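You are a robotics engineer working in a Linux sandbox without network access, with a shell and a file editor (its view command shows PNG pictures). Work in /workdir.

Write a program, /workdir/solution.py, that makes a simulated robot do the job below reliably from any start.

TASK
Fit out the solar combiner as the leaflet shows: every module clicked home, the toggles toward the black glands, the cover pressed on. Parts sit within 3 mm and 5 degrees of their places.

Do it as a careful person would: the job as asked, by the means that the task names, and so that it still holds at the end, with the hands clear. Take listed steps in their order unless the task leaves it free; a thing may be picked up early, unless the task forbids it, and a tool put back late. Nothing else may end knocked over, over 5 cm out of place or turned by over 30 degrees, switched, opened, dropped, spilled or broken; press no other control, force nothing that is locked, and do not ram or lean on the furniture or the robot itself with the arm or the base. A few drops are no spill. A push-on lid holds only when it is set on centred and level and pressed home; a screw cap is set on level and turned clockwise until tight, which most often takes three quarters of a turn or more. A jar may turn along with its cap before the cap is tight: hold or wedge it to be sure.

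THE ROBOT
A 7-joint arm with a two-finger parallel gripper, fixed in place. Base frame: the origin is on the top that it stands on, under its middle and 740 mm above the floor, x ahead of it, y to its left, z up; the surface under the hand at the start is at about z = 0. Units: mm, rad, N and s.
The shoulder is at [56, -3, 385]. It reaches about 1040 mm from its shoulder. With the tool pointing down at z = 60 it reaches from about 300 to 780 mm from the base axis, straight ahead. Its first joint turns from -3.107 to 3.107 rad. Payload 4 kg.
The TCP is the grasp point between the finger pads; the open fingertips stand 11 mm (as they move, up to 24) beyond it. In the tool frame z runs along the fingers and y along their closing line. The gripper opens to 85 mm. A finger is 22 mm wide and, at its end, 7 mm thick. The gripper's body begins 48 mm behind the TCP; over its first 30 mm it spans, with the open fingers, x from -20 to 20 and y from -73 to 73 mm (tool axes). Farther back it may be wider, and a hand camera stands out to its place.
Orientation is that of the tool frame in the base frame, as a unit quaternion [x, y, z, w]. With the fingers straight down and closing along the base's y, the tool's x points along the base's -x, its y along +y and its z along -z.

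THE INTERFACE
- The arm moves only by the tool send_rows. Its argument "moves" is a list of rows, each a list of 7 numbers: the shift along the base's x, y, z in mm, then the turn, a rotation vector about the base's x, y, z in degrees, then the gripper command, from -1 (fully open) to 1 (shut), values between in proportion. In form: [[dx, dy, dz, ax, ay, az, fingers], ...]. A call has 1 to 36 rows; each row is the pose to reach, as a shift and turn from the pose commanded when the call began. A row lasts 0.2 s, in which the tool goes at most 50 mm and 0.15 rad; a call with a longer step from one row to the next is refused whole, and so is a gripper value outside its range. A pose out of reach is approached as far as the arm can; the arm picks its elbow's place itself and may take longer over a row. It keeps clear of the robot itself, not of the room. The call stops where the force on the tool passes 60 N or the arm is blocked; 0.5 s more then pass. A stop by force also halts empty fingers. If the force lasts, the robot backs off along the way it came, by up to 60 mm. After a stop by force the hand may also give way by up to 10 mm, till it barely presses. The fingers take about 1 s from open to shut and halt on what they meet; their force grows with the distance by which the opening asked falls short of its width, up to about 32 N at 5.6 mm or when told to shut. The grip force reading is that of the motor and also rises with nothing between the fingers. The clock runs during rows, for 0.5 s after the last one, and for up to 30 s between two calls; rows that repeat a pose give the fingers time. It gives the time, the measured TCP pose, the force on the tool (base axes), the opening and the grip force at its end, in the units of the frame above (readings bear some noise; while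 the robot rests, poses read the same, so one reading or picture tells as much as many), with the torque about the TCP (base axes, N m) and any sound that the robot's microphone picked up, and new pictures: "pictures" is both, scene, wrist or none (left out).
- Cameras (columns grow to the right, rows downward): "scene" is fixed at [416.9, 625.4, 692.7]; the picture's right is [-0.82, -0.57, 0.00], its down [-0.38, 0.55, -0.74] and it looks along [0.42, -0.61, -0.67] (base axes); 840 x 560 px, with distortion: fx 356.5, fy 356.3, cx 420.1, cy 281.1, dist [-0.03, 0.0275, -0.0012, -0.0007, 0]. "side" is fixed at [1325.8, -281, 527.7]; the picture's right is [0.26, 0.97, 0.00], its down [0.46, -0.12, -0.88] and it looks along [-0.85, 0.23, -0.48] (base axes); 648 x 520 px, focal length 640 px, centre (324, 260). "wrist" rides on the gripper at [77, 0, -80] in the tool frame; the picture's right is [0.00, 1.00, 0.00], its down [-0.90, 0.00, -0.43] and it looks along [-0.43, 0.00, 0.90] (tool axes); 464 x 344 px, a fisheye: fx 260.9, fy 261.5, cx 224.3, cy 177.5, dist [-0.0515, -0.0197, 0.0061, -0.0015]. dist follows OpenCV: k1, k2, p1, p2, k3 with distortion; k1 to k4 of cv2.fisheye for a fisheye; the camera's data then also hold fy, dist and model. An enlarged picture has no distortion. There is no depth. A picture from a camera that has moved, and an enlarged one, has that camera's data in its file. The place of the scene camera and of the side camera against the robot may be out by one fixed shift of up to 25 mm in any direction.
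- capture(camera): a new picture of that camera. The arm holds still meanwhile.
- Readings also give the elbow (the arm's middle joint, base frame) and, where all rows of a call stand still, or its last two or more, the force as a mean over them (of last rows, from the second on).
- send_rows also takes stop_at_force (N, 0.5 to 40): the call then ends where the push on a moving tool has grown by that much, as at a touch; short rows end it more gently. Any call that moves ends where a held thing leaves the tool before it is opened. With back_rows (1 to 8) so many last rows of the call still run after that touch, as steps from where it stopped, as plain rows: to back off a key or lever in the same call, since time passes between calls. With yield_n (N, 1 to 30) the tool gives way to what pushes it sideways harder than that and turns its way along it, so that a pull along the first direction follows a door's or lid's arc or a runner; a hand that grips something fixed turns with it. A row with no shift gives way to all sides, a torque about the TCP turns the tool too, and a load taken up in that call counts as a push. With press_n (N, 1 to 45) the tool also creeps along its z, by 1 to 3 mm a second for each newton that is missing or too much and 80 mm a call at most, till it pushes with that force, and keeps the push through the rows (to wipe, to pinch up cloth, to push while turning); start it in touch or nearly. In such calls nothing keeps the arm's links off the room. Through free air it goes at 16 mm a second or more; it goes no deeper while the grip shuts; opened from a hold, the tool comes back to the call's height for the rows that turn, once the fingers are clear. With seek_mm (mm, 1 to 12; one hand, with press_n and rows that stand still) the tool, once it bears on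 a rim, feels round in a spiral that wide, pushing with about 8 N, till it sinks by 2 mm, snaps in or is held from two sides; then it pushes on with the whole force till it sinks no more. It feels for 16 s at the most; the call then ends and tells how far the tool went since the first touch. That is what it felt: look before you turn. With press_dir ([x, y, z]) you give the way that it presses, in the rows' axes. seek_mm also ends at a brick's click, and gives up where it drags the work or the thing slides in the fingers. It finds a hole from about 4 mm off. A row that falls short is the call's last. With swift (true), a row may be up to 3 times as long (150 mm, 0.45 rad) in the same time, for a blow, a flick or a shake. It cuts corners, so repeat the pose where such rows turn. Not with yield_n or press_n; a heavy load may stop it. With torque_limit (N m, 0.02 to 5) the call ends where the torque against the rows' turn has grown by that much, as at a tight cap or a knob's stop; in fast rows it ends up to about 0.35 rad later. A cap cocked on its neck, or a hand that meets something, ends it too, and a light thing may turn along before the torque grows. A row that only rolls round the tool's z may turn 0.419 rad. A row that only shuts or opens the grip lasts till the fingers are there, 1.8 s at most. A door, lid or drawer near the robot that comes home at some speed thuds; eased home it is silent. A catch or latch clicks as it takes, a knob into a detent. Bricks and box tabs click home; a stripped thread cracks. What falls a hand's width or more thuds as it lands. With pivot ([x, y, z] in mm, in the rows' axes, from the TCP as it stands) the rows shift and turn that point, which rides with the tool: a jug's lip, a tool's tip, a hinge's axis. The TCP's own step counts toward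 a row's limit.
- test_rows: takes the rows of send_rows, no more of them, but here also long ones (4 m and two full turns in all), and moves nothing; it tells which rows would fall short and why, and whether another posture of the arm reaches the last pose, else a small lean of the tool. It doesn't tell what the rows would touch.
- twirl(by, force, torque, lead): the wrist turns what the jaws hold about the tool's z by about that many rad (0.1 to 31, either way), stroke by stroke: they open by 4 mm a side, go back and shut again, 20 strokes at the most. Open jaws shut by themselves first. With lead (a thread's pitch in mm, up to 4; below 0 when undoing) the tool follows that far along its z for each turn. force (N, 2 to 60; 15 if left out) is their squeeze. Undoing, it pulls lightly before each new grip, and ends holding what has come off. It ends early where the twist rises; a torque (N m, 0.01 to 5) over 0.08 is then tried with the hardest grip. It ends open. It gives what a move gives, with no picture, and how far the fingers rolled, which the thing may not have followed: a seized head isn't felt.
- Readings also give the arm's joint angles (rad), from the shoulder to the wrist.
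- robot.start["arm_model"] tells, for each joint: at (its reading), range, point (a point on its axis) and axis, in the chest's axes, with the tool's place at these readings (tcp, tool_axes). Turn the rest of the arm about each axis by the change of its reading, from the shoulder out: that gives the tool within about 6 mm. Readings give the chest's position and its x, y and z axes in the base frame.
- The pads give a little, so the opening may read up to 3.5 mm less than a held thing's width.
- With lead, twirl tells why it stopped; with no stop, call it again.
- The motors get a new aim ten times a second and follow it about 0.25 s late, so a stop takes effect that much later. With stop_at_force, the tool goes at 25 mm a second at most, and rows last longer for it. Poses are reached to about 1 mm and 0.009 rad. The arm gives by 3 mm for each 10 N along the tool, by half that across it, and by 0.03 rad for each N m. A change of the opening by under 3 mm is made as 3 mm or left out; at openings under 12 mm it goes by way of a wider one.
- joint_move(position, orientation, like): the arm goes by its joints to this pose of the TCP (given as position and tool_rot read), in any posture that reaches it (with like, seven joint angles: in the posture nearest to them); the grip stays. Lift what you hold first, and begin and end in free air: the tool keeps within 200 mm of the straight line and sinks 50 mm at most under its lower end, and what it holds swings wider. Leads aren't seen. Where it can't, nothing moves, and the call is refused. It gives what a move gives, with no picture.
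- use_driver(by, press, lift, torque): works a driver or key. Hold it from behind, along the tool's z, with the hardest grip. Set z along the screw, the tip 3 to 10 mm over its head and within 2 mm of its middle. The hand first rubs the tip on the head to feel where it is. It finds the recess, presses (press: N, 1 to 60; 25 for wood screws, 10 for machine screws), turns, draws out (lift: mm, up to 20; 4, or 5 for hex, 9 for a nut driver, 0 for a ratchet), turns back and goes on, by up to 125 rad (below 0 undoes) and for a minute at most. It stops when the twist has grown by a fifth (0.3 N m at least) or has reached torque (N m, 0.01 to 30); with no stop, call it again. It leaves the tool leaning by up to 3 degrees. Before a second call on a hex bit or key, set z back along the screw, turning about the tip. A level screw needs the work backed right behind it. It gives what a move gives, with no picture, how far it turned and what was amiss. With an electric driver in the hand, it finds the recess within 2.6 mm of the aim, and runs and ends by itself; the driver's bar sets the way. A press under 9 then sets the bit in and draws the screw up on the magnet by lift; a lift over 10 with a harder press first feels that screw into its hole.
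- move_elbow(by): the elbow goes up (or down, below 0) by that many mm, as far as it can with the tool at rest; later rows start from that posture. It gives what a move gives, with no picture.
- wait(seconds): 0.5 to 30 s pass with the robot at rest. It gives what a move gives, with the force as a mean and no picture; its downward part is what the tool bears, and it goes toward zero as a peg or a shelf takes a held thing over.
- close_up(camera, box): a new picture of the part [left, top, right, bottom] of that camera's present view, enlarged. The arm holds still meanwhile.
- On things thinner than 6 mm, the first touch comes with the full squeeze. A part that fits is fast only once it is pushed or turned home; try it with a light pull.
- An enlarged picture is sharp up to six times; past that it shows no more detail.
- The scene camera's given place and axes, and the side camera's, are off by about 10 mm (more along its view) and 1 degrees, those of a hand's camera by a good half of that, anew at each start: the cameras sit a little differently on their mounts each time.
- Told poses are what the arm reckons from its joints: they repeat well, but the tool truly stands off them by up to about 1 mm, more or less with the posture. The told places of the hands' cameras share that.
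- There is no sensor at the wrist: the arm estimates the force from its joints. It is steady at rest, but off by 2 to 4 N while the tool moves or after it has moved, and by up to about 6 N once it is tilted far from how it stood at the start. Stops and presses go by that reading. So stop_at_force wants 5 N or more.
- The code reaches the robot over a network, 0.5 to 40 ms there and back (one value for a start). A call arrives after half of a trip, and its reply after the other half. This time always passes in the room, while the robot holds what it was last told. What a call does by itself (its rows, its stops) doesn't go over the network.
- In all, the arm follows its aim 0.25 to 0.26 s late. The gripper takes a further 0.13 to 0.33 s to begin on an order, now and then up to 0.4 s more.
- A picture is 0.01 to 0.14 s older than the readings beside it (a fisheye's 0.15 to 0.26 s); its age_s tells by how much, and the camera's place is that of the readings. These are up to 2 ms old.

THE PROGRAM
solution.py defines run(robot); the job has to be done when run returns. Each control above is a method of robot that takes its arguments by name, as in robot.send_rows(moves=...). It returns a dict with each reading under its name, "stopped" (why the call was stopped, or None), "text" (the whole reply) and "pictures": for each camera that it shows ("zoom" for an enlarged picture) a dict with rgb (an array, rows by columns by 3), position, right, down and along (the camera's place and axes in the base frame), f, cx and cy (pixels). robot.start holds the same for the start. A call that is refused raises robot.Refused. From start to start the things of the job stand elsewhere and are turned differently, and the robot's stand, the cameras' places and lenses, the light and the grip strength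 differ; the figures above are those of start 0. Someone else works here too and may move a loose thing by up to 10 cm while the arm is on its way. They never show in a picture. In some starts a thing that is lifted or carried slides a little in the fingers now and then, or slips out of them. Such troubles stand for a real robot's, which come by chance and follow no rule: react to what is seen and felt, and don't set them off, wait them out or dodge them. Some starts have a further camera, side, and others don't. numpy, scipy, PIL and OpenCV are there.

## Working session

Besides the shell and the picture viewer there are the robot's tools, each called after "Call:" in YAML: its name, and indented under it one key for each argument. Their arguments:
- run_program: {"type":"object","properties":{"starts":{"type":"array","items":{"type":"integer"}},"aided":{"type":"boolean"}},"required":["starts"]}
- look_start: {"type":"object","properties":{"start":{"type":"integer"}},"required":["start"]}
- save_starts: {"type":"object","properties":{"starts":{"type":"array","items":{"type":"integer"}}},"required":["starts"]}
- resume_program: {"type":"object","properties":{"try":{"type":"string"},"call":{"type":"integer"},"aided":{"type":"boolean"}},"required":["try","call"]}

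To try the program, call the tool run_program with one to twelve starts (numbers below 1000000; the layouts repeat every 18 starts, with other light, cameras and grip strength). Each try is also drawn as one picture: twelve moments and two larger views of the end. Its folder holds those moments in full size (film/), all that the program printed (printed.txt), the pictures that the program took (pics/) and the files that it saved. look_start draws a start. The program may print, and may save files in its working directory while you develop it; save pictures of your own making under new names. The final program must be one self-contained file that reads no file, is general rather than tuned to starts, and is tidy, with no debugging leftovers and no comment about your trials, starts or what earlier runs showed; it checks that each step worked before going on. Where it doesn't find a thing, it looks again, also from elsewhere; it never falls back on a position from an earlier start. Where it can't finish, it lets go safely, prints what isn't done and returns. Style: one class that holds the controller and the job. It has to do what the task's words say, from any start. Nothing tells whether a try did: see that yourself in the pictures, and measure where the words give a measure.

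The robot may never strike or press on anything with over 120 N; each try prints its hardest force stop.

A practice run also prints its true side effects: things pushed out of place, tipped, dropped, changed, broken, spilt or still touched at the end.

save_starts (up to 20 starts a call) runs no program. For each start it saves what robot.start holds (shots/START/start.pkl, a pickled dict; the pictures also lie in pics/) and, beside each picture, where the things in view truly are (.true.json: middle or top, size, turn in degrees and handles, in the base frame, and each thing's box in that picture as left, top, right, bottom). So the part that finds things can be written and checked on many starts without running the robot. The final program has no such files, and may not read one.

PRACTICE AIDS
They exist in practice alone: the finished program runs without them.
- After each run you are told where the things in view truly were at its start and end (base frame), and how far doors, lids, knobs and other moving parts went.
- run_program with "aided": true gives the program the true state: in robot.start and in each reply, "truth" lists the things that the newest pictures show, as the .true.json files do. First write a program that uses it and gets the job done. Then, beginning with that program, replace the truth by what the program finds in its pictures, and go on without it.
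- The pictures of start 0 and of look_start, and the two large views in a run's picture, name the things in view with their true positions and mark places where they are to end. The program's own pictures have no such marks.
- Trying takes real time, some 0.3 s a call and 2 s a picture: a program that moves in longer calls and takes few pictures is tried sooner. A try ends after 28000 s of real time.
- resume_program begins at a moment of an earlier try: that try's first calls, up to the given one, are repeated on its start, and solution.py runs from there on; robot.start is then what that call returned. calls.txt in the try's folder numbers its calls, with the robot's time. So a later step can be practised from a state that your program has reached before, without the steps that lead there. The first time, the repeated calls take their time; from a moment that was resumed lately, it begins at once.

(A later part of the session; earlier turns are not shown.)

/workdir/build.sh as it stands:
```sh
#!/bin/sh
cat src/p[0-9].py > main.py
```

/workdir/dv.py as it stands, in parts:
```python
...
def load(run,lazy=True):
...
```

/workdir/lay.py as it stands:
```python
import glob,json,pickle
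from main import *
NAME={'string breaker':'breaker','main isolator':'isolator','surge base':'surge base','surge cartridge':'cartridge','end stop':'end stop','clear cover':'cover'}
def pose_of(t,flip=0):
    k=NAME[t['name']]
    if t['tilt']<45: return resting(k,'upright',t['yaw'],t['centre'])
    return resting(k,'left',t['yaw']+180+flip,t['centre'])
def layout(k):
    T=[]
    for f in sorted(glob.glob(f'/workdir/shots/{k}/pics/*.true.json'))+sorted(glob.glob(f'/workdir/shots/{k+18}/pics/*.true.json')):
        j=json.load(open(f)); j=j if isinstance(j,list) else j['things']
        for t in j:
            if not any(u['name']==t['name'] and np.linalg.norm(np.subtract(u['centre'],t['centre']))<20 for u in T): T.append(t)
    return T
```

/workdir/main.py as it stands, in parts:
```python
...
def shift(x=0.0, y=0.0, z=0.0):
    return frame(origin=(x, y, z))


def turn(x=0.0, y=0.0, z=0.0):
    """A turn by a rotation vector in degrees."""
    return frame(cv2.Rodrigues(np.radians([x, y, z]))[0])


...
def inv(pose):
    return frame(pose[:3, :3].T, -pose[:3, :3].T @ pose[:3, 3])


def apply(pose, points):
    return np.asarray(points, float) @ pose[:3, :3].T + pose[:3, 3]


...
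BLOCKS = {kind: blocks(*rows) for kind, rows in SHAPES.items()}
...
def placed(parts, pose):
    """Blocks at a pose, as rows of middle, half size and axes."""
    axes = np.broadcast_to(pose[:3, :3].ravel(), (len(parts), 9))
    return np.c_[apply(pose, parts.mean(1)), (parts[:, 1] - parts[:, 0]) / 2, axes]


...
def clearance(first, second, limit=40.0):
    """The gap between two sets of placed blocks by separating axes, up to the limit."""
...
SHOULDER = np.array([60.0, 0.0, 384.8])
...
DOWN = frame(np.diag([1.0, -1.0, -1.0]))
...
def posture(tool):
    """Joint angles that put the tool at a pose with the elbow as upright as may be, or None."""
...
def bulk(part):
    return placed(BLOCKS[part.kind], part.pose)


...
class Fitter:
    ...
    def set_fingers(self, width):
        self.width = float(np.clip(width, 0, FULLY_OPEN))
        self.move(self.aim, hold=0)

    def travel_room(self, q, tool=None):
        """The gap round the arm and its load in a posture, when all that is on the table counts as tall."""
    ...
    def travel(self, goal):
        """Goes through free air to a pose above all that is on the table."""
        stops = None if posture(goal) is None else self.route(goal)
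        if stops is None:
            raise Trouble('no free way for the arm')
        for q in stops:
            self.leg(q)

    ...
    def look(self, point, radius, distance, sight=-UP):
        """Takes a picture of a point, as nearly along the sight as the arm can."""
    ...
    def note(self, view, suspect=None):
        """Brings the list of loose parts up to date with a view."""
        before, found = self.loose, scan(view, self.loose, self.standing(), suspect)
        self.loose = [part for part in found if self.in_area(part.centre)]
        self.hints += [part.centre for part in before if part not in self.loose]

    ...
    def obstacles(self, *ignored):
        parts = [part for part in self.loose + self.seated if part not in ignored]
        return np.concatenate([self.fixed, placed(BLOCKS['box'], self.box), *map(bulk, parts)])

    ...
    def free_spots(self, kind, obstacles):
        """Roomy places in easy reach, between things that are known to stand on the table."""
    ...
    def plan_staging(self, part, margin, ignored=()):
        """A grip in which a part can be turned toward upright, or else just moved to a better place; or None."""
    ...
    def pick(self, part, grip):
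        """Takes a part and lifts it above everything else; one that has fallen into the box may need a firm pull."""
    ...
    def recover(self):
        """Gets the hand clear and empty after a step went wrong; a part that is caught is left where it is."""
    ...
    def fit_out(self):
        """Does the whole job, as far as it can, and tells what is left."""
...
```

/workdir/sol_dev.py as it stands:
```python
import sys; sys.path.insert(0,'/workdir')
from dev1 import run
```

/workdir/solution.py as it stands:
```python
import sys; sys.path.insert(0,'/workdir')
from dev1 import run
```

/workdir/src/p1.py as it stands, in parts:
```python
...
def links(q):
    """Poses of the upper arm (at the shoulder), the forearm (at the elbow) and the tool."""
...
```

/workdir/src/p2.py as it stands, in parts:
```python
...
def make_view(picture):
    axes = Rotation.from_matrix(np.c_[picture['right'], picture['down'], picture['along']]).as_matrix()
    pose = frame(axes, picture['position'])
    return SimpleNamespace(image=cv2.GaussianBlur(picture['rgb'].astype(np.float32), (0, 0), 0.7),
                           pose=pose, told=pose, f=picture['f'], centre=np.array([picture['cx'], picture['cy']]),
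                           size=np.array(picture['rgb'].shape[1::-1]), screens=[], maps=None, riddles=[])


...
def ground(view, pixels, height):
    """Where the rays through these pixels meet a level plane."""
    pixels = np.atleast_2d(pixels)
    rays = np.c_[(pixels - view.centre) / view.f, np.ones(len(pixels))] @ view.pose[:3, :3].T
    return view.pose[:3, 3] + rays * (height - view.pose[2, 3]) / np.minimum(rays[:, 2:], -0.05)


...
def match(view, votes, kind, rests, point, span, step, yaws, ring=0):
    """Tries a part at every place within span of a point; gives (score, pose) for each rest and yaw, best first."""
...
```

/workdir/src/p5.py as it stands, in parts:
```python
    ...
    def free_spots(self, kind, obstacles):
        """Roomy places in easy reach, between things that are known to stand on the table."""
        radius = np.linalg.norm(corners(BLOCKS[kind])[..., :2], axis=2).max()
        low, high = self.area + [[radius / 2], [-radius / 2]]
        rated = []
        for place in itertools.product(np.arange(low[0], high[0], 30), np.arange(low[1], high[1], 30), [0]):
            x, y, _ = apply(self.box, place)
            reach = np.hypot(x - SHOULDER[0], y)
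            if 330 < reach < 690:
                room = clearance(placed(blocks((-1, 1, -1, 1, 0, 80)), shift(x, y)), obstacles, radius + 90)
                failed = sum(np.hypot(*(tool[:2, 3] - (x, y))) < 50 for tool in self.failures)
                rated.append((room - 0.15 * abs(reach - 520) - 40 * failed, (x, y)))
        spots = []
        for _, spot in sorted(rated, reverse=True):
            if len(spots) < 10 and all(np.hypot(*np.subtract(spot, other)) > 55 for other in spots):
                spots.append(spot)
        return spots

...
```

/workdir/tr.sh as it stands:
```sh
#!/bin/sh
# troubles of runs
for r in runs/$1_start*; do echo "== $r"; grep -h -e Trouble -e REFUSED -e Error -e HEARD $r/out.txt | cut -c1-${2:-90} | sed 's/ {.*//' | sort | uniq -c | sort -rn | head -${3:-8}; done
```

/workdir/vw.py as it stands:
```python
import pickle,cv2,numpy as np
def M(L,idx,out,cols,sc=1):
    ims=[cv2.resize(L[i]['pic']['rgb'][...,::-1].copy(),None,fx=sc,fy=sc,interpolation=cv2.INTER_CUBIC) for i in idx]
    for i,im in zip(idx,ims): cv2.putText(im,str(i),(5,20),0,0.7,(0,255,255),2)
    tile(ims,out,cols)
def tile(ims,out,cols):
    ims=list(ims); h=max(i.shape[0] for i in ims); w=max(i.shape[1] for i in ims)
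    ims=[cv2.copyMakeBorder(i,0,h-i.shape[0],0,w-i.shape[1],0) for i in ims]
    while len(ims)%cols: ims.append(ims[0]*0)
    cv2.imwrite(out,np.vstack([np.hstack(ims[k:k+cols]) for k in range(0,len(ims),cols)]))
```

View /workdir/v/a.png

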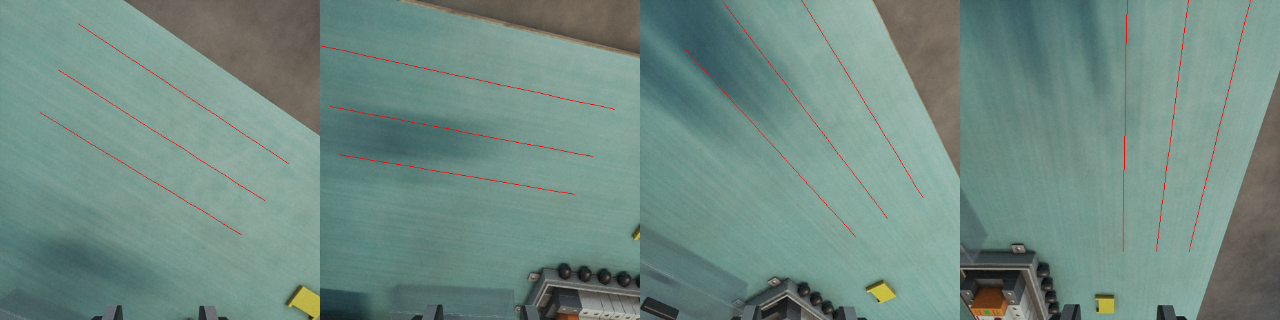

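```bash
cd /workdir; cat > sol_fall.py <<'E'
import sys; sys.path.insert(0,'/workdir')
import dev1, numpy as np, itertools
from main import *
rng=np.random.default_rng()
class End(Exception): pass
def job(d):
    state={'n':0}
    def one():
        cands=[p for p in d.loose if p.kind in('cartridge','breaker','end stop','isolator')]
        rng.shuffle(cands); cands.sort(key=lambda p:(p.kind!='cartridge')*rng.random()*2+rng.random())
        plan=next(filter(None,(d.plan_staging(p,3.0) for p in cands if not p.astray)),None)
        if not plan: raise End
        d.pick(plan.part,plan.grip); k=d.held.kind
        h=[115,170,300][state['n']%3]
        spots=d.free_spots(k,d.obstacles()); spots.sort(key=lambda s:abs(apply(inv(d.box),[*s,0])[1]))
        for s in itertools.chain(*[spots[:3]]*30):
            g=turn(z=rng.uniform(0,360))@turn(*rng.uniform(-30,30,2),0)@DOWN
            g=shift(*(np.array([*s,h])-apply(g,d.held.centre)))@g
            if posture(g) is not None and d.travel_room(posture(g),g)>0: break
        d.travel(g); c=apply(d.tool,d.held.centre)
        d.set_fingers(85); heard=d.reading.get('heard'); d.held=None
        d.reading=d.robot.wait(seconds=1.5); state['n']+=1
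        v=d.look(c*[1,1,0]+[0,0,20],260,420); d.note(v)
        name={'cartridge':'cartridge','breaker':'breaker','end stop':'end stop','isolator':'isolator'}[k]
        known=[p.centre for p in before if p is not plan.part]
        ts=[t for t in v.truth if name in t['name'] and all(np.linalg.norm(np.array(t['centre'])-q)>10 for q in known)]
        print('FALL',k,h,heard,d.reading.get('heard'),[(int(np.hypot(*(np.array(t['centre'])-c)[:2])),t['centre'][2]) for t in ts],flush=True)
    for i in range(45):
        before=list(d.loose)
        try: one()
        except End: break
        except (Trouble,d.robot.Refused) as e:
            print('T',e)
            try: d.recover()
            except Trouble: pass
    d.fit_out=lambda:None
def run(robot): dev1.run(robot,None,job)
E
cp sol_fall.py solution.py
```

```text
(no output)
```

Call:
run_program:
  starts: [207,211]
  aided: true

```text
start 207: the program ran to its end; ended at 1608 s after 837 calls; force stops 0; side effects: cb breaker0 was dropped, not set down; cb breaker3 was dropped, not set down; cb breaker1 was dropped, not set down; picture: runs/055_start207/film.png
truly, at the start (base frame, mm): string breaker middle [617.0, 214.0, 36.0], turned -159.0 degrees; string breaker middle [671.0, 216.0, 36.0], turned -176.0 degrees; string breaker middle [760.0, 165.0, 36.0], turned 157.0 degrees; string breaker middle [825.0, 355.0, 36.0], turned -152.0 degrees; main isolator middle [872.0, 126.0, 18.0], turned -51.0 degrees; surge base middle [699.0, 396.0, 18.0], turned 75.0 degrees; surge cartridge middle [283.0, 364.0, 9.0], turned 137.0 degrees; surge cartridge middle [593.0, 388.0, 9.0], turned -5.0 degrees; end stop middle [508.0, 413.0, 5.0], turned 89.0 degrees; clear cover middle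 [261.0, 174.0, 39.0], turned -174.0 degrees; leaflet middle [505.0, -83.0, 133.0], turned 172.0 degrees
truly, at the end (base frame, mm): string breaker middle [625.0, 297.0, 9.0], turned -3.0 degrees; string breaker middle [755.0, 276.0, 9.0], turned -96.0 degrees; string breaker middle [760.0, 164.0, 36.0], turned 158.0 degrees; string breaker middle [280.0, 306.0, 9.0], turned -2.0 degrees; main isolator middle [870.0, 137.0, 18.0], turned -67.0 degrees; surge base middle [699.0, 396.0, 18.0], turned 75.0 degrees; surge cartridge middle [554.0, 102.0, 21.0], turned 48.0 degrees; surge cartridge middle [351.0, 271.0, 11.0], turned 76.0 degrees; end stop middle [696.0, 216.0, 5.0], turned -44.0 degrees; clear cover middle [262.0, 168.0, 39.0], turned -172.0 degrees; leaflet middle [505.0, -83.0, 133.0], turned 172.0 degrees
done seated 0 picks 45 troubles 0 cpu 165 wall 683

start 211: the program ran to its end; ended at 1809 s after 933 calls; force stops 0; side effects: cb breaker1 was dropped, not set down; cb breaker2 was dropped, not set down; cb main was dropped, not set down; cb breaker0 was dropped, not set down; picture: runs/055_start211/film.png
truly, at the start (base frame, mm): string breaker middle [635.0, 30.0, 36.0], turned 118.0 degrees; string breaker middle [735.0, -17.0, 36.0], turned 153.0 degrees; string breaker middle [672.0, -118.0, 36.0], turned 155.0 degrees; string breaker middle [712.0, -283.0, 36.0], turned 126.0 degrees; main isolator middle [542.0, -269.0, 18.0], turned 6.0 degrees; surge base middle [811.0, -142.0, 18.0], turned 125.0 degrees; surge cartridge middle [374.0, 136.0, 9.0], turned -36.0 degrees; surge cartridge middle [431.0, 258.0, 9.0], turned -93.0 degrees; end stop middle [342.0, 206.0, 5.0], turned 59.0 degrees;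 clear cover middle [391.0, -140.0, 39.0], turned -42.0 degrees; leaflet middle [300.0, -321.0, 133.0], turned 134.0 degrees
truly, at the end (base frame, mm): string breaker middle [645.0, -107.0, 9.0], turned 174.0 degrees; string breaker middle [732.0, -299.0, 9.0], turned 34.0 degrees; string breaker middle [491.0, -161.0, 68.0], turned 128.0 degrees; string breaker middle [517.0, -212.0, 9.0], turned 4.0 degrees; main isolator middle [425.0, 269.0, 18.0], turned -161.0 degrees; surge base middle [817.0, -143.0, 18.0], turned 125.0 degrees; surge cartridge middle [755.0, -160.0, 24.0], turned 174.0 degrees; surge cartridge middle [981.0, -343.0, 9.0], turned 85.0 degrees; end stop middle [76.0, 360.0, 5.0], turned -115.0 degrees; clear cover middle [389.0, -138.0, 39.0], turned -42.0 degrees
done seated 0 picks 45 troubles 0 cpu 147 wall 741
```

```bash
cd /workdir; cat runs/055_start*/out.txt | grep FALL | python3 -c "
import sys,re,collections
D=collections.defaultdict(list)
for l in sys.stdin:
    m=re.match(r'FALL (\D+) (\d+) (.*) (\[.*\])',l); ts=eval(m[4]); D[int(m[2])].append((min(ts) if ts else (-1,0),m[1][0],m[3].count('thud')))
for h,v in sorted(D.items()): print(h,len(v),' '.join(f'{k}{d[0]}'+('!'*(d[1]<0))+('+'*(t>1)) for d,k,t in sorted(v)))
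"
```

```text
115 16 b12 i25 b29 i29 c30 b36 c40 b46 c56 c57 c58 c61 c62 c64 b70 b71
170 15 b7 c9 c28 b47 c49 c50 c57 b63 b65 c93 c94 c99 c103 c221 e351
300 14 c9 c16 b49 c56 c77 i85 i121 b144 e160 e164 b177 b249 b282 c342
```

```bash
cd /workdir; cat mock.py | cut -c1-220; cat > t75.py <<'E'
from dv import *
import pickle
from lay import *
for r in ['050_start119','050_start120','050_start121','050_start122','050_start123','050_start124','052_start204','052_start206','054_start208','054_start209','054_start210','054_start211']:
    L=load(r,False); B=inv(L['box'])
    p=L['start']['pictures']['scene']; view=make_view(p)
    im=p['rgb'].astype(float); teal=(im[...,1]>im[...,0]*1.12).astype(np.uint8)
    teal=cv2.morphologyEx(teal,cv2.MORPH_OPEN,np.ones((7,7))); n,lab,st,_=cv2.connectedComponentsWithStats(teal); k=1+st[1:,4].argmax()
    h=cv2.approxPolyDP(cv2.convexHull(cv2.findNonZero((lab==k).astype(np.uint8))),4,True)[:,0]
    g=apply(B,ground(view,h,0))[:,:2]; print(r,g.min(0).round(),g.max(0).round(),'area',L['area'].round().ravel(),'robot',apply(B,[0,0,0])[:2].round())
E
python3 t75.py
```

```text
"""Planner test without pictures or physics: python3 mock.py seed [layouts]"""
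from lay import *
import sys,time,io,contextlib,traceback
B=pickle.load(open('/workdir/boxes.pkl','rb'))
class Mock(Fitter):
    def __init__(s,k,rng,drop):
        T=layout(k); s.box=shift(*B[k][:2,3])@turn(z=45*round(heading(B[k][:3,0])/45)); s.rng=rng; s.drop=drop; s.log=[]
        s.loose=[Part(NAME[t['name']],pose_of(t,180*rng.integers(2)),1,True,True) for t in T if t['name'] in NAME]
        s.seated,s.hints,s.failures,s.leaflet,s.dragged=[],[],[],[],[]; s.seats=[Part(k,s.box@p) for k,p in SEATS]; s.held=s.attempt=None; s.width=85
        s.fixed=placed(STAND,np.eye(4))
        for lf in [t for t in T if t['name']=='leaflet']:
            foot=shift(*lf['centre'][:2],0)@turn(z=lf['yaw'])
            if foot[:3,1]@s.box[:3,1]<0: foot=foot@turn(z=180)
            foot=foot@shift(y=-96); wall=apply(inv(s.box)@foot,[(-210,195,0),(210,195,0)])[:,1].max()
            s.fixed=np.r_[s.fixed,placed(blocks((-220,220,-8,150,-20,330)),foot@turn(x=-33)),placed(blocks((-2000,2000,wall,wall+500,0,2000)),s.box)]
        fp=[apply(p.pose,corners(BLOCKS[p.kind])) for p in s.loose+[Part('box',s.box)]]
        P=apply(inv(s.box),np.concatenate(fp).reshape(-1,3))[:,:2]; s.area=np.array([P.min(0),P.max(0)])
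        s.reading={'opening':85,'grasp_force':0,'ft_force':[0,0,0],'stopped':None}
        s.at(shift(*s.box[:2,3],330)@turn(z=180)@DOWN); s.n=len(s.loose); s.legs=0; s.robot=SimpleNamespace(Refused=KeyboardInterrupt)
    def at(s,p,q=None):
        q=posture(p) if q is None else q
        if q is None: s.log.append('?reach'); q=s.joints
        s.aim=p; s.reading.update({'position':p[:3,3],'tool_rot':Rotation.from_matrix(p[:3,:3]).as_quat(),'joint angles':q})
    def move(s,g,*a,**k): s.at(g); s.clicked=True; return True
    def leg(s,q): s.at(links(q)[2],q); s.legs+=1
    def set_fingers(s,w): s.width=min(w,85); s.reading['opening']=w+SQUEEZE
    def picture(s,*a): pass
    def note(s,v): pass
    def search(s,**k): s.hints=[]
    def inspect(s,p): pass
    def holding(s): return True
    def check_hold(s,**k): pass
    def check_seats(s,*a): pass
    def press(s,**k): pass
    def pick(s,p,g):
        s.log.append(p.kind[0].upper() if p.kind!='cover' else 'V'); super().pick(p,g)
        if s.rng.random()<s.drop and p.kind!='cover':
            for _ in range(200):
                c=p.centre+s.rng.normal(0,30,3); P=resting(p.kind,s.rng.choice(RESTS_TO_TRY[p.kind]),s.rng.uniform(0,360),c)
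                if clearance(placed(BLOCKS[p.kind],P),s.obstacles())>0: break
            s.loose.append(Part(p.kind,P,1,True,True)); s.held=None; s.log.append('~'+rest_of(P)[0]); raise Trouble('drop')
    def put_down(s,rest): super().put_down(rest); s.log.append(rest_of(s.loose[-1].pose)[0])
    def push_home(s): super().push_home(); s.log.append(' ')
if __name__=='__main__':
  seed=int(sys.argv[1]); drop=float(sys.argv[2])
  for k in map(int,sys.argv[3:]) if sys.argv[3:] else range(18):
    m=Mock(k,np.random.default_rng(seed*100+k),drop); t0=time.time(); o=io.StringIO(); end='ok'
    with contextlib.redirect_stdout(o):
        try: m.fit_out(); end='ok' if len(m.seated)==10 else 'FAIL'
        except Exception: end=traceback.format_exc()
    tr=Counter(l[9:] for l in o.getvalue().splitlines() if 'drop' not in l and 'Trouble' in l)
    print(k,m.n,end,''.join(m.log),dict(tr) or '',round(time.time()-t0),flush=True)
050_start119 [-671. -330.] [615. 570.] area [-372. -139.  323.  240.] robot [480. -55.]
050_start120 [-642. -272.] [640. 512.] area [-350. -174.  409.  172.] robot [479. 346.]
050_start121 [-617. -334.] [593. 502.] area [-339. -203.  310.  240.] robot [380. 346.]
050_start122 [-608. -322.] [583. 538.] area [-357. -238.  386.  209.] robot [480. 346.]
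050_start123 [-611. -326.] [652. 562.] area [-429. -195.  375.  177.] robot [ 481. -155.]
050_start124 [-615. -354.] [683. 548.] area [-351. -267.  385.  181.] robot [-420.  245.]
052_start204 [-599. -353.] [595. 485.] area [-297. -197.  393.  245.] robot [-469.  195.]
052_start206 [-604. -368.] [674. 520.] area [-440. -175.  380.  222.] robot [431. 245.]
054_start208 [-606. -368.] [696. 530.] area [-363. -189.  382.  259.] robot [-470.  195.]
054_start209 [-613. -347.] [398. 535.] area [-373. -140.  323.  241.] robot [481. -55.]
054_start210 [-646. -261.] [631. 503.] area [-350. -175.  410.  172.] robot [480. 345.]
054_start211 [-600. -346.] [619. 494.] area [-339. -203.  310.  239.] robot [380. 346.]
```

```bash
cd /workdir; cat > risk.py <<'E'
from mock import *
th=np.linspace(-1.5,1.5,21)
class R(Mock):
    S=None
    def samp(s,pose,dt,what):
        if s.held:
            c=apply(inv(s.box)@pose,s.held.centre); m=48*(max(c[2],20)/115)**1.3; d=max(min(c[1]+(330),620-abs(c[0])),1)
            s.S.append((dt,c[2],d,np.exp(-d/(m*np.cos(th))).mean()/2,what,c[1]))
    def leg(s,q):
        T=0.65+2.87*abs(q-s.joints).max()
        for x in np.linspace(s.joints,q,7)[1:]: s.samp(links(x)[2],T/6,0)
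        super().leg(q)
    def move(s,g,*a,**k):
        for t in (.25,.75): s.samp(s.aim*(1-t)+g*t,np.linalg.norm((g-s.aim)[:3,3])/50+.3,1)
        return super().move(g,*a,**k)
A=[];ok=0;picks=0
for k in range(18):
  for seed in (1,2):
    m=R(k,np.random.default_rng(seed*100+k),0.1); m.S=[]
    with contextlib.redirect_stdout(io.StringIO()): m.fit_out()
    ok+=len(m.seated)==10; picks+=sum(x.isupper() for x in m.log); S=np.array(m.S); A.append(S)
    if seed==1: print(k,round(100*np.average(S[:,3],weights=S[:,0]),2),end='; ')
S=np.concatenate(A); w=S[:,0]
print('\nok',ok,'picks',picks,'risk%',round(100*np.average(S[:,3],weights=w),3),'time',round(w.sum()/36),'total',round((S[:,3]*w).sum()/36,3))
for name,col,bins in (('h',1,[0,100,130,160,200,250,300,900]),('d',2,[0,50,100,150,200,300,900])):
    print(name,[(b,int(100*w[(S[:,col]>=a)&(S[:,col]<b)].sum()/w.sum()),int(100*(w*S[:,3])[(S[:,col]>=a)&(S[:,col]<b)].sum()/(w*S[:,3]).sum())) for a,b in zip(bins,bins[1:])])
E
time python3 risk.py
```

```text
0 1.11; 1 0.18; 2 1.31; 3 1.64; 4 0.49; 5 2.08; 6 0.76; 7 0.93; 8 0.35; 9 0.31; 10 0.35; 11 0.11; 12 0.63; 13 0.73; 14 1.43; 15 0.58; 16 4.06; 17 1.31; 
ok 36 picks 775 risk% 1.014 time 368 total 3.733
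h [(100, 44, 4), (130, 22, 16), (160, 23, 34), (200, 6, 24), (250, 1, 8), (300, 0, 4), (900, 0, 6)]
d [(50, 1, 17), (100, 3, 22), (150, 22, 39), (200, 14, 13), (300, 14, 4), (900, 44, 1)]
real	1m19.240s
user	1m18.639s
sys	0m0.119s
```

```bash
cd /workdir; python3 - <<'E'
s=open('src/p5.py').read()
old="""                rated.append((room - 0.15 * abs(reach - 520) - 40 * failed, (x, y)))
"""
new="""                inset = min(*(place[:2] - low), *(high - place[:2]), 120)
                rated.append((room + 0.5 * inset - 0.15 * abs(reach - 520) - 40 * failed, (x, y)))
"""
assert old in s
s=s.replace(old,new).replace('"""Roomy places in easy reach, between things that are known to stand on the table."""','"""Roomy places in easy reach, well inside the area that is known to be table."""')
open('src/p5.py','w').write(s)
E
./build.sh; python3 risk.py
```

```text
0 0.21; 1 0.28; 2 0.3; 3 0.61; 4 0.14; 5 0.16; 6 0.11; 7 0.32; 8 0.21; 9 0.27; 10 0.27; 11 0.1; 12 0.55; 13 0.28; 14 0.87; 15 0.29; 16 0.83; 17 0.37; 
ok 36 picks 779 risk% 0.333 time 370 total 1.232
h [(100, 44, 1), (130, 22, 10), (160, 23, 31), (200, 6, 26), (250, 1, 16), (300, 0, 6), (900, 0, 7)]
d [(50, 0, 3), (100, 0, 6), (150, 5, 26), (200, 14, 32), (300, 22, 21), (900, 57, 10)]
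```

```bash
cd /workdir; cat > t76.py <<'E'
from mock import *
G=[]
class R(Mock):
    def put_down(s,rest):
        super().put_down(rest); p=s.loose[-1]
        G.append((clearance(bulk(p),placed(BLOCKS['box'],s.box),300),clearance(bulk(p),s.obstacles(p),300),np.hypot(*(p.centre-SHOULDER)[:2])))
for k in range(18):
    m=R(k,np.random.default_rng(100+k),0.1)
    with contextlib.redirect_stdout(io.StringIO()): m.fit_out()
print(np.percentile(G,[0,5,25,50,75,100],axis=0).T.round())
E
python3 t76.py; sed -i 's/room + 0.5 \* inset/room + 0.0 * inset/' main.py; python3 t76.py; sed -i 's/room + 0.0 \* inset/room + 0.3 * inset/' main.py; python3 t76.py;  python3 risk.py | sed -n 2p; ./build.sh
```

```text
[[ 15.  34.  75.  91. 103. 268.]
 [ 15.  30.  71.  85.  94. 133.]
 [334. 373. 497. 646. 677. 690.]]
[[ 28.  73.  90. 112. 155. 277.]
 [ 28.  56.  85.  97. 112. 194.]
 [353. 387. 509. 531. 637. 689.]]
[[ 15.  48.  84.  95. 113. 277.]
 [ 15.  33.  80.  90. 102. 136.]
 [334. 377. 507. 623. 673. 689.]]
ok 36 picks 781 risk% 0.464 time 371 total 1.72
```

```bash
cd /workdir; python3 - <<'E'
s=open('src/p5.py').read()
old="""                inset = min(*(place[:2] - low), *(high - place[:2]), 120)
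                rated.append((room + 0.5 * inset - 0.15 * abs(reach - 520) - 40 * failed, (x, y)))
"""
new="""                inset = min(*(place[:2] - low), *(high - place[:2]), 120)
                rating = room + min(room, radius + 50) + 0.5 * inset - 0.15 * abs(reach - 520) - 50 * failed
                rated.append((rating, (x, y)))
"""
assert old in s
open('src/p5.py','w').write(s.replace(old,new))
E
./build.sh; python3 t76.py; python3 risk.py | sed -n 2p; python3 mock.py 3 0.25 | awk '{print $1,$3,$NF}' | tr '\n' ';';  python3 mock.py 4 0.25 | grep -v "ok.*V   [0-9]*$"
```

```text
[[ 16.  52.  80.  92. 107. 268.]
 [ 16.  46.  73.  85.  95. 136.]
 [334. 373. 497. 648. 678. 690.]]
ok 36 picks 777 risk% 0.359 time 369 total 1.325
0 ok 2;1 ok 3;2 ok 3;3 ok 3;4 ok 5;5 ok 3;6 ok 3;7 ok 3;8 ok 3;9 ok 2;10 ok 2;11 ok 3;12 ok 2;13 ok 1;14 ok 1;15 ok 11;16 ok 2;17 ok 3;
```

```bash
cd /workdir; cp sol_dev.py solution.py
```

```text
(no output)
```

Call:
run_program:
  starts: [213,214,215,216,217,218]
  aided: true

```text
start 213: the program ran to its end; ended at 1181 s after 699 calls; force stops 0; side effects: none; picture: runs/056_start213/film.png
truly, at the start (base frame, mm): string breaker middle [461.0, 430.0, 36.0], turned -172.0 degrees; string breaker middle [543.0, 379.0, 36.0], turned -166.0 degrees; string breaker middle [506.0, 505.0, 36.0], turned -127.0 degrees; string breaker middle [590.0, 416.0, 36.0], turned -140.0 degrees; main isolator middle [618.0, 604.0, 18.0], turned -119.0 degrees; surge base middle [713.0, 320.0, 18.0], turned 76.0 degrees; surge cartridge middle [545.0, 117.0, 9.0], turned 170.0 degrees; surge cartridge middle [255.0, 264.0, 9.0], turned -54.0 degrees; end stop middle [313.0, 162.0, 5.0], turned 160.0 degrees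; clear cover middle [322.0, -25.0, 39.0], turned -140.0 degrees
truly, at the end (base frame, mm): string breaker middle [496.0, 277.0, 43.0], turned -135.0 degrees; string breaker middle [484.0, 265.0, 43.0], turned -135.0 degrees; string breaker middle [458.0, 239.0, 43.0], turned -135.0 degrees; string breaker middle [471.0, 252.0, 43.0], turned -135.0 degrees; main isolator middle [439.0, 220.0, 43.0], turned -135.0 degrees; surge base middle [414.0, 195.0, 30.0], turned -135.0 degrees; surge cartridge middle [407.0, 188.0, 51.0], turned -135.0 degrees; surge cartridge middle [420.0, 201.0, 51.0], turned -135.0 degrees; end stop middle [397.0, 178.0, 24.0], turned -135.0 degrees; clear cover middle [449.0, 230.0, 65.0], turned -135.0 degrees; leaflet middle [727.0, 89.0, 133.0], turned -135.0 degrees
done seated 10 picks 17 troubles 1 cpu 83 wall 545

start 214: the program ran to its end; ended at 1337 s after 812 calls; force stops 0; side effects: none; picture: runs/056_start214/film.png
truly, at the start (base frame, mm): string breaker middle [468.0, -82.0, 36.0], turned 11.0 degrees; string breaker middle [389.0, -16.0, 36.0], turned 33.0 degrees; string breaker middle [398.0, -145.0, 36.0], turned 79.0 degrees; string breaker middle [248.0, -123.0, 36.0], turned 60.0 degrees; main isolator middle [631.0, -27.0, 18.0], turned 155.0 degrees; surge base middle [233.0, 70.0, 18.0], turned -121.0 degrees; surge cartridge middle [422.0, 288.0, 9.0], turned -81.0 degrees; surge cartridge middle [763.0, 200.0, 9.0], turned -10.0 degrees; end stop middle [725.0, 73.0, 5.0], turned -8.0 degrees; clear cover middle [635.0, 356.0, 39.0], turned 50.0 degrees; leaflet middle [234.0, 379.0, 133.0], turned 57.0 degrees
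truly, at the end (base frame, mm): string breaker middle [423.0, 76.0, 43.0], turned 45.0 degrees; string breaker middle [436.0, 89.0, 43.0], turned 45.0 degrees; string breaker middle [448.0, 102.0, 43.0], turned 45.0 degrees; string breaker middle [461.0, 115.0, 43.0], turned 45.0 degrees; main isolator middle [480.0, 134.0, 43.0], turned 45.0 degrees; surge base middle [506.0, 159.0, 30.0], turned 45.0 degrees; surge cartridge middle [511.0, 165.0, 51.0], turned 45.0 degrees; surge cartridge middle [499.0, 153.0, 51.0], turned -135.0 degrees; end stop middle [522.0, 175.0, 24.0], turned 45.0 degrees; clear cover middle [470.0, 124.0, 65.0], turned 45.0 degrees; leaflet middle [234.0, 379.0, 133.0], turned 57.0 degrees
done seated 10 picks 20 troubles 3 cpu 103 wall 622

start 215: the program ran to its end; ended at 1446 s after 858 calls; force stops 0; side effects: none; picture: runs/056_start215/film.png
truly, at the start (base frame, mm): string breaker middle [617.0, 314.0, 36.0], turned -139.0 degrees; string breaker middle [684.0, 334.0, 36.0], turned 177.0 degrees; string breaker middle [726.0, 323.0, 36.0], turned -180.0 degrees; string breaker middle [800.0, 197.0, 36.0], turned -146.0 degrees; main isolator middle [686.0, 138.0, 18.0], turned 32.0 degrees; surge base middle [460.0, 114.0, 18.0], turned -121.0 degrees; surge cartridge middle [548.0, 398.0, 9.0], turned 70.0 degrees; surge cartridge middle [321.0, 439.0, 9.0], turned 121.0 degrees; end stop middle [101.0, 269.0, 5.0], turned 8.0 degrees; clear cover middle [287.0, 138.0, 39.0], turned 98.0 degrees; leaflet middle [440.0, -93.0, 133.0], turned 177.0 degrees
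truly, at the end (base frame, mm): string breaker middle [547.0, 245.0, 43.0], turned 180.0 degrees; string breaker middle [529.0, 245.0, 43.0], turned 180.0 degrees; string breaker middle [493.0, 245.0, 43.0], turned 180.0 degrees; string breaker middle [511.0, 245.0, 43.0], turned 180.0 degrees; main isolator middle [466.0, 245.0, 43.0], turned 180.0 degrees; surge base middle [430.0, 245.0, 30.0], turned 180.0 degrees; surge cartridge middle [421.0, 245.0, 51.0], turned 0.0 degrees; surge cartridge middle [439.0, 245.0, 51.0], turned -180.0 degrees; end stop middle [407.0, 245.0, 24.0], turned 0.0 degrees; clear cover middle [480.0, 245.0, 65.0], turned 180.0 degrees; leaflet middle [440.0, -93.0, 133.0], turned 177.0 degrees
done seated 10 picks 23 troubles 2 cpu 103 wall 637

start 216: the program ran to its end; ended at 1262 s after 789 calls; force stops 0; side effects: none; picture: runs/056_start216/film.png
truly, at the start (base frame, mm): string breaker middle [694.0, -57.0, 36.0], turned 139.0 degrees; string breaker middle [767.0, -79.0, 36.0], turned 155.0 degrees; string breaker middle [683.0, -270.0, 36.0], turned 119.0 degrees; string breaker middle [841.0, -169.0, 36.0], turned 112.0 degrees; main isolator middle [723.0, -346.0, 18.0], turned -42.0 degrees; surge base middle [574.0, -226.0, 18.0], turned 77.0 degrees; surge cartridge middle [443.0, -109.0, 9.0], turned -140.0 degrees; surge cartridge middle [357.0, 91.0, 9.0], turned -54.0 degrees; end stop middle [297.0, 149.0, 5.0], turned -161.0 degrees; clear cover middle [496.0, 224.0, 39.0], turned -110.0 degrees; leaflet middle [315.0, -278.0, 133.0], turned 127.0 degrees
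truly, at the end (base frame, mm): string breaker middle [560.0, -72.0, 43.0], turned 135.0 degrees; string breaker middle [547.0, -59.0, 43.0], turned 135.0 degrees; string breaker middle [535.0, -47.0, 43.0], turned 135.0 degrees; string breaker middle [522.0, -34.0, 43.0], turned 135.0 degrees; main isolator middle [503.0, -15.0, 43.0], turned 135.0 degrees; surge base middle [477.0, 11.0, 30.0], turned 135.0 degrees; surge cartridge middle [483.0, 5.0, 51.0], turned 135.0 degrees; surge cartridge middle [471.0, 17.0, 51.0], turned 135.0 degrees; end stop middle [461.0, 27.0, 24.0], turned -45.0 degrees; clear cover middle [513.0, -25.0, 65.0], turned 135.0 degrees; leaflet middle [315.0, -278.0, 133.0], turned 127.0 degrees
done seated 10 picks 21 troubles 3 cpu 57 wall 556

start 217: the program ran to its end; ended at 1169 s after 708 calls; force stops 0; side effects: none; picture: runs/056_start217/film.png
truly, at the start (base frame, mm): string breaker middle [649.0, 80.0, 36.0], turned -176.0 degrees; string breaker middle [672.0, 177.0, 36.0], turned 149.0 degrees; string breaker middle [660.0, 278.0, 36.0], turned 163.0 degrees; string breaker middle [731.0, 63.0, 36.0], turned -148.0 degrees; main isolator middle [388.0, 280.0, 18.0], turned 104.0 degrees; surge base middle [520.0, 10.0, 18.0], turned 65.0 degrees; surge cartridge middle [135.0, 269.0, 9.0], turned -139.0 degrees; surge cartridge middle [511.0, 288.0, 9.0], turned -160.0 degrees; end stop middle [432.0, 26.0, 5.0], turned 41.0 degrees; clear cover middle [270.0, 29.0, 39.0], turned -159.0 degrees; leaflet middle [552.0, -189.0, 133.0], turned 179.0 degrees
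truly, at the end (base frame, mm): string breaker middle [493.0, 145.0, 43.0], turned -180.0 degrees; string breaker middle [511.0, 145.0, 43.0], turned 180.0 degrees; string breaker middle [547.0, 145.0, 43.0], turned 180.0 degrees; string breaker middle [529.0, 145.0, 43.0], turned 180.0 degrees; main isolator middle [466.0, 145.0, 43.0], turned -180.0 degrees; surge base middle [430.0, 145.0, 30.0], turned -180.0 degrees; surge cartridge middle [421.0, 145.0, 51.0], turned -180.0 degrees; surge cartridge middle [439.0, 145.0, 51.0], turned -180.0 degrees; end stop middle [407.0, 145.0, 24.0], turned -180.0 degrees; clear cover middle [480.0, 145.0, 65.0], turned -180.0 degrees; leaflet middle [552.0, -189.0, 133.0], turned 179.0 degrees
done seated 10 picks 18 troubles 0 cpu 70 wall 529

start 218: the program ran to its end; ended at 1274 s after 748 calls; force stops 0; side effects: none; picture: runs/056_start218/film.png
truly, at the start (base frame, mm): string breaker middle [578.0, 314.0, 36.0], turned -134.0 degrees; string breaker middle [658.0, 317.0, 36.0], turned -129.0 degrees; string breaker middle [708.0, 381.0, 36.0], turned -162.0 degrees; string breaker middle [573.0, 416.0, 36.0], turned -127.0 degrees; main isolator middle [555.0, 131.0, 18.0], turned 100.0 degrees; surge base middle [564.0, 517.0, 18.0], turned -130.0 degrees; surge cartridge middle [400.0, 477.0, 9.0], turned 106.0 degrees; surge cartridge middle [303.0, 268.0, 9.0], turned 161.0 degrees; end stop middle [394.0, 361.0, 5.0], turned -48.0 degrees; clear cover middle [321.0, -30.0, 39.0], turned -150.0 degrees
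truly, at the end (base frame, mm): string breaker middle [471.0, 252.0, 43.0], turned -135.0 degrees; string breaker middle [496.0, 277.0, 43.0], turned -135.0 degrees; string breaker middle [458.0, 239.0, 43.0], turned -135.0 degrees; string breaker middle [484.0, 265.0, 43.0], turned -135.0 degrees; main isolator middle [439.0, 220.0, 43.0], turned -135.0 degrees; surge base middle [414.0, 195.0, 30.0], turned -135.0 degrees; surge cartridge middle [407.0, 188.0, 51.0], turned -135.0 degrees; surge cartridge middle [420.0, 201.0, 51.0], turned -135.0 degrees; end stop middle [397.0, 178.0, 24.0], turned -135.0 degrees; clear cover middle [449.0, 230.0, 65.0], turned -135.0 degrees; leaflet middle [626.0, -89.0, 133.0], turned -142.0 degrees
done seated 10 picks 19 troubles 0 cpu 82 wall 575
```

```bash
cd /workdir; ./tr.sh 056 80 4; ./tr.sh 054 80 3 | tail -12; grep -h "stop " runs/056*/out.txt | grep -v "changed by as much" | cut -c1-140 | head; ./build.sh; cp main.py solution.py; python3 -c "
import ast,sys
s=open('solution.py').read(); ast.parse(s); print(max(map(len,s.splitlines())),len(s.splitlines()), 'open(' in s, 'truth' in s)"
```

```text
== runs/056_start213
      1 Trouble: the end stop has moved in the fingers.
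      1 REFUSED joint_move it found no way there; nothing moved
== runs/056_start214
      2 Trouble: the cover has moved in the fingers.
      1 Trouble: the hand did not get through (stopped in row 3: the force on the tool c
== runs/056_start215
      1 Trouble: the hand did not get through (stopped in row 3: the held thing left the
      1 Trouble: the arm did not get there (the held thing left the tool; the commanded 
== runs/056_start216
      1 Trouble: the cartridge is not where it was.
      1 Trouble: the breaker has moved in the fingers.
      1 Trouble: the arm did not get there (the held thing left the tool; the commanded 
      1 REFUSED joint_move it found no way there; nothing moved
== runs/056_start217
== runs/056_start218
== runs/054_start207
    260 REFUSED joint_move it found no way there; nothing moved
      5 Trouble: the arm did not get there (the held thing left the tool; the commanded 
      2 Trouble: the hand did not get through (stopped in row 2: the held thing left the
== runs/054_start208
== runs/054_start209
      1 REFUSED joint_move it found no way there; nothing moved
== runs/054_start210
     11 REFUSED joint_move it found no way there; nothing moved
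== runs/054_start211
      1 Trouble: the end stop is not where it was.
      1 REFUSED joint_move it found no way there; nothing moved
Trouble: the end stop has moved in the fingers.
[341 574s]    stop stopped in row 3: the held thing left the tool; the commanded pose is now the measured one thud
120 1832 False False
```

Call:
run_program:
  starts: [301,302,303,304,305,306]

```text
start 301: the program ran to its end; ended at 1031 s after 646 calls; force stops 0; side effects: none; picture: runs/057_start301/film.png
truly, at the start (base frame, mm): string breaker middle [635.0, 31.0, 36.0], turned 118.0 degrees; string breaker middle [735.0, -17.0, 36.0], turned 153.0 degrees; string breaker middle [672.0, -118.0, 36.0], turned 155.0 degrees; string breaker middle [712.0, -283.0, 36.0], turned 126.0 degrees; main isolator middle [542.0, -269.0, 18.0], turned 6.0 degrees; surge base middle [811.0, -142.0, 18.0], turned 125.0 degrees; surge cartridge middle [374.0, 136.0, 9.0], turned -36.0 degrees; surge cartridge middle [431.0, 258.0, 9.0], turned -93.0 degrees; end stop middle [342.0, 206.0, 5.0], turned 59.0 degrees; clear cover middle [391.0, -140.0, 39.0], turned -42.0 degrees
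truly, at the end (base frame, mm): string breaker middle [547.0, -59.0, 43.0], turned 135.0 degrees; string breaker middle [560.0, -72.0, 43.0], turned 135.0 degrees; string breaker middle [535.0, -47.0, 43.0], turned 135.0 degrees; string breaker middle [522.0, -34.0, 43.0], turned 135.0 degrees; main isolator middle [503.0, -15.0, 43.0], turned 135.0 degrees; surge base middle [477.0, 11.0, 30.0], turned 135.0 degrees; surge cartridge middle [483.0, 5.0, 51.0], turned 135.0 degrees; surge cartridge middle [471.0, 17.0, 51.0], turned 135.0 degrees; end stop middle [461.0, 27.0, 24.0], turned 135.0 degrees; clear cover middle [513.0, -25.0, 65.0], turned -45.0 degrees; leaflet middle [301.0, -321.0, 133.0], turned 134.0 degrees
All parts have clicked home and the cover is on.

start 302: the program ran to its end; ended at 1240 s after 749 calls; force stops 0; side effects: none; picture: runs/057_start302/film.png
truly, at the start (base frame, mm): string breaker middle [601.0, 485.0, 36.0], turned 176.0 degrees; string breaker middle [631.0, 269.0, 36.0], turned 146.0 degrees; string breaker middle [737.0, 390.0, 36.0], turned -169.0 degrees; string breaker middle [806.0, 416.0, 36.0], turned 143.0 degrees; main isolator middle [429.0, 525.0, 18.0], turned 56.0 degrees; surge base middle [774.0, 224.0, 18.0], turned -53.0 degrees; surge cartridge middle [358.0, 167.0, 9.0], turned 42.0 degrees; surge cartridge middle [244.0, 553.0, 9.0], turned 147.0 degrees; end stop middle [536.0, 538.0, 5.0], turned 59.0 degrees; clear cover middle [196.0, 343.0, 39.0], turned 3.0 degrees
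truly, at the end (base frame, mm): string breaker middle [547.0, 345.0, 43.0], turned 180.0 degrees; string breaker middle [529.0, 345.0, 43.0], turned 180.0 degrees; string breaker middle [493.0, 345.0, 43.0], turned -180.0 degrees; string breaker middle [511.0, 345.0, 43.0], turned -180.0 degrees; main isolator middle [466.0, 345.0, 43.0], turned 180.0 degrees; surge base middle [430.0, 345.0, 30.0], turned 180.0 degrees; surge cartridge middle [439.0, 345.0, 51.0], turned 180.0 degrees; surge cartridge middle [422.0, 345.0, 51.0], turned 180.0 degrees; end stop middle [407.0, 345.0, 24.0], turned 180.0 degrees; clear cover middle [480.0, 345.0, 65.0], turned 0.0 degrees; leaflet middle [489.0, -25.0, 133.0], turned -179.0 degrees
Trouble: the cartridge is not where it was.
All parts have clicked home and the cover is on.

start 303: the program ran to its end; ended at 1063 s after 651 calls; force stops 0; side effects: none; picture: runs/057_start303/film.png
truly, at the start (base frame, mm): string breaker middle [461.0, 430.0, 36.0], turned -172.0 degrees; string breaker middle [543.0, 379.0, 36.0], turned -166.0 degrees; string breaker middle [506.0, 505.0, 36.0], turned -127.0 degrees; string breaker middle [591.0, 416.0, 36.0], turned -140.0 degrees; main isolator middle [618.0, 604.0, 18.0], turned -120.0 degrees; surge base middle [713.0, 319.0, 18.0], turned 76.0 degrees; surge cartridge middle [545.0, 117.0, 9.0], turned 170.0 degrees; surge cartridge middle [255.0, 264.0, 9.0], turned -54.0 degrees; end stop middle [313.0, 162.0, 5.0], turned 160.0 degrees; clear cover middle [322.0, -25.0, 39.0], turned -140.0 degrees; leaflet middle [727.0, 88.0, 133.0], turned -135.0 degrees
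truly, at the end (base frame, mm): string breaker middle [496.0, 277.0, 43.0], turned -135.0 degrees; string breaker middle [484.0, 264.0, 43.0], turned -135.0 degrees; string breaker middle [458.0, 239.0, 43.0], turned -135.0 degrees; string breaker middle [471.0, 252.0, 43.0], turned -135.0 degrees; main isolator middle [439.0, 220.0, 43.0], turned -135.0 degrees; surge base middle [414.0, 194.0, 30.0], turned -135.0 degrees; surge cartridge middle [407.0, 188.0, 51.0], turned -135.0 degrees; surge cartridge middle [420.0, 201.0, 51.0], turned -135.0 degrees; end stop middle [397.0, 178.0, 24.0], turned -135.0 degrees; clear cover middle [449.0, 230.0, 65.0], turned -135.0 degrees; leaflet middle [727.0, 88.0, 133.0], turned -135.0 degrees
All parts have clicked home and the cover is on.

start 304: the program ran to its end; ended at 1320 s after 802 calls; force stops 0; side effects: none; picture: runs/057_start304/film.png
truly, at the start (base frame, mm): string breaker middle [468.0, -82.0, 36.0], turned 11.0 degrees; string breaker middle [389.0, -16.0, 36.0], turned 33.0 degrees; string breaker middle [398.0, -145.0, 36.0], turned 79.0 degrees; string breaker middle [248.0, -123.0, 36.0], turned 60.0 degrees; main isolator middle [631.0, -27.0, 18.0], turned 155.0 degrees; surge base middle [233.0, 70.0, 18.0], turned -121.0 degrees; surge cartridge middle [422.0, 288.0, 9.0], turned -81.0 degrees; surge cartridge middle [763.0, 200.0, 9.0], turned -10.0 degrees; end stop middle [725.0, 73.0, 5.0], turned -8.0 degrees; clear cover middle [635.0, 356.0, 39.0], turned 50.0 degrees; leaflet middle [234.0, 379.0, 133.0], turned 57.0 degrees
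truly, at the end (base frame, mm): string breaker middle [423.0, 76.0, 43.0], turned 45.0 degrees; string breaker middle [436.0, 89.0, 43.0], turned 45.0 degrees; string breaker middle [448.0, 102.0, 43.0], turned 45.0 degrees; string breaker middle [461.0, 115.0, 43.0], turned 45.0 degrees; main isolator middle [480.0, 134.0, 43.0], turned 45.0 degrees; surge base middle [506.0, 159.0, 30.0], turned 45.0 degrees; surge cartridge middle [499.0, 153.0, 51.0], turned 45.0 degrees; surge cartridge middle [511.0, 165.0, 50.0], turned -135.0 degrees; end stop middle [522.0, 175.0, 24.0], turned 45.0 degrees; clear cover middle [470.0, 124.0, 65.0], turned 45.0 degrees; leaflet middle [234.0, 379.0, 133.0], turned 57.0 degrees
Trouble: the hand did not get through (stopped in row 2: the held thing left the tool; the commanded pose is now the measured one).
Trouble: the hand did not get through (stopped in row 3: the force on the tool changed by as much as was asked; the commanded pose now lies on the row's line, as far along as the tool got).
Trouble: the isolator has moved in the fingers.
Trouble: the arm did not get there (the held thing left the tool; the commanded pose is now the measured one).
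Trouble: the arm did not get there (the held thing left the tool; the commanded pose is now the measured one).
All parts have clicked home and the cover is on.

start 305: the program ran to its end; ended at 1471 s after 891 calls; force stops 0; side effects: none; picture: runs/057_start305/film.png
truly, at the start (base frame, mm): string breaker middle [617.0, 314.0, 36.0], turned -139.0 degrees; string breaker middle [684.0, 333.0, 36.0], turned 177.0 degrees; string breaker middle [726.0, 323.0, 36.0], turned -180.0 degrees; string breaker middle [800.0, 197.0, 36.0], turned -146.0 degrees; main isolator middle [686.0, 138.0, 18.0], turned 32.0 degrees; surge base middle [460.0, 114.0, 18.0], turned -121.0 degrees; surge cartridge middle [548.0, 398.0, 9.0], turned 70.0 degrees; surge cartridge middle [321.0, 439.0, 9.0], turned 121.0 degrees; end stop middle [101.0, 269.0, 5.0], turned 8.0 degrees; clear cover middle [287.0, 138.0, 39.0], turned 98.0 degrees; leaflet middle [440.0, -93.0, 133.0], turned 177.0 degrees
truly, at the end (base frame, mm): string breaker middle [529.0, 245.0, 43.0], turned -180.0 degrees; string breaker middle [547.0, 245.0, 43.0], turned 180.0 degrees; string breaker middle [511.0, 245.0, 43.0], turned -180.0 degrees; string breaker middle [493.0, 245.0, 43.0], turned -180.0 degrees; main isolator middle [466.0, 245.0, 43.0], turned 180.0 degrees; surge base middle [430.0, 245.0, 30.0], turned -180.0 degrees; surge cartridge middle [421.0, 245.0, 51.0], turned 180.0 degrees; surge cartridge middle [439.0, 245.0, 51.0], turned 0.0 degrees; end stop middle [407.0, 245.0, 24.0], turned 0.0 degrees; clear cover middle [480.0, 245.0, 65.0], turned 180.0 degrees; leaflet middle [440.0, -93.0, 133.0], turned 177.0 degrees
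Trouble: the arm did not get there (the held thing left the tool; the commanded pose is now the measured one).
Trouble: the hand did not get through (stopped in row 2: the held thing left the tool; the commanded pose is now the measured one).
Trouble: the arm did not get there (the held thing left the tool; the commanded pose is now the measured one).
Trouble: the cover has moved in the fingers.
Trouble: the hand did not get through (stopped in row 2: the held thing left the tool; the commanded pose is now the measured one).
All parts have clicked home and the cover is on.

start 306: the program ran to its end; ended at 2963 s after 1843 calls; force stops 0; side effects: cb stop on the floor; picture: runs/057_start306/film.png
truly, at the start (base frame, mm): string breaker middle [694.0, -57.0, 36.0], turned 139.0 degrees; string breaker middle [767.0, -79.0, 36.0], turned 155.0 degrees; string breaker middle [683.0, -270.0, 36.0], turned 119.0 degrees; string breaker middle [841.0, -169.0, 36.0], turned 112.0 degrees; main isolator middle [723.0, -346.0, 18.0], turned -42.0 degrees; surge base middle [574.0, -226.0, 18.0], turned 77.0 degrees; surge cartridge middle [443.0, -109.0, 9.0], turned -140.0 degrees; surge cartridge middle [357.0, 91.0, 9.0], turned -54.0 degrees; end stop middle [297.0, 149.0, 5.0], turned -161.0 degrees; clear cover middle [496.0, 224.0, 39.0], turned -110.0 degrees; leaflet middle [315.0, -278.0, 133.0], turned 127.0 degrees
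truly, at the end (base frame, mm): string breaker middle [560.0, -72.0, 43.0], turned 135.0 degrees; string breaker middle [547.0, -59.0, 43.0], turned 135.0 degrees; string breaker middle [535.0, -47.0, 43.0], turned 135.0 degrees; string breaker middle [522.0, -34.0, 43.0], turned 135.0 degrees; main isolator middle [503.0, -15.0, 43.0], turned 135.0 degrees; surge base middle [477.0, 11.0, 30.0], turned 135.0 degrees; surge cartridge middle [484.0, 4.0, 51.0], turned -45.0 degrees; surge cartridge middle [471.0, 17.0, 51.0], turned 135.0 degrees; end stop middle [2053.0, 873.0, -735.0], turned -173.0 degrees; clear cover middle [496.0, 224.0, 39.0], turned -110.0 degrees
Trouble: the arm did not get there (the held thing left the tool; the commanded pose is now the measured one).
Trouble: the hand did not get through (stopped in row 4: the held thing left the tool; the commanded pose is now the measured one).
Trouble: the hand did not get through (stopped in row 3: the held thing left the tool; the commanded pose is now the measured one).
Trouble: the arm did not get there (the held thing left the tool; the commanded pose is now the measured one).
Trouble: the hand did not get through (stopped in row 3: the held thing left the tool; the commanded pose is now the measured one).
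Trouble: the arm did not get there (the held thing left the tool; the commanded pose is now the measured one).
Trouble: the arm did not get there (the held thing left the tool; the commanded pose is now the measured one).
Trouble: the arm did not get there (the held thing left the tool; the commanded pose is now the measured one).
Trouble: the arm did not get there (the held thing left the tool; the commanded pose is now the measured one).
Trouble: the end stop was not found.
Trouble: the end stop was not found.
Not fitted: end stop, cover.
```

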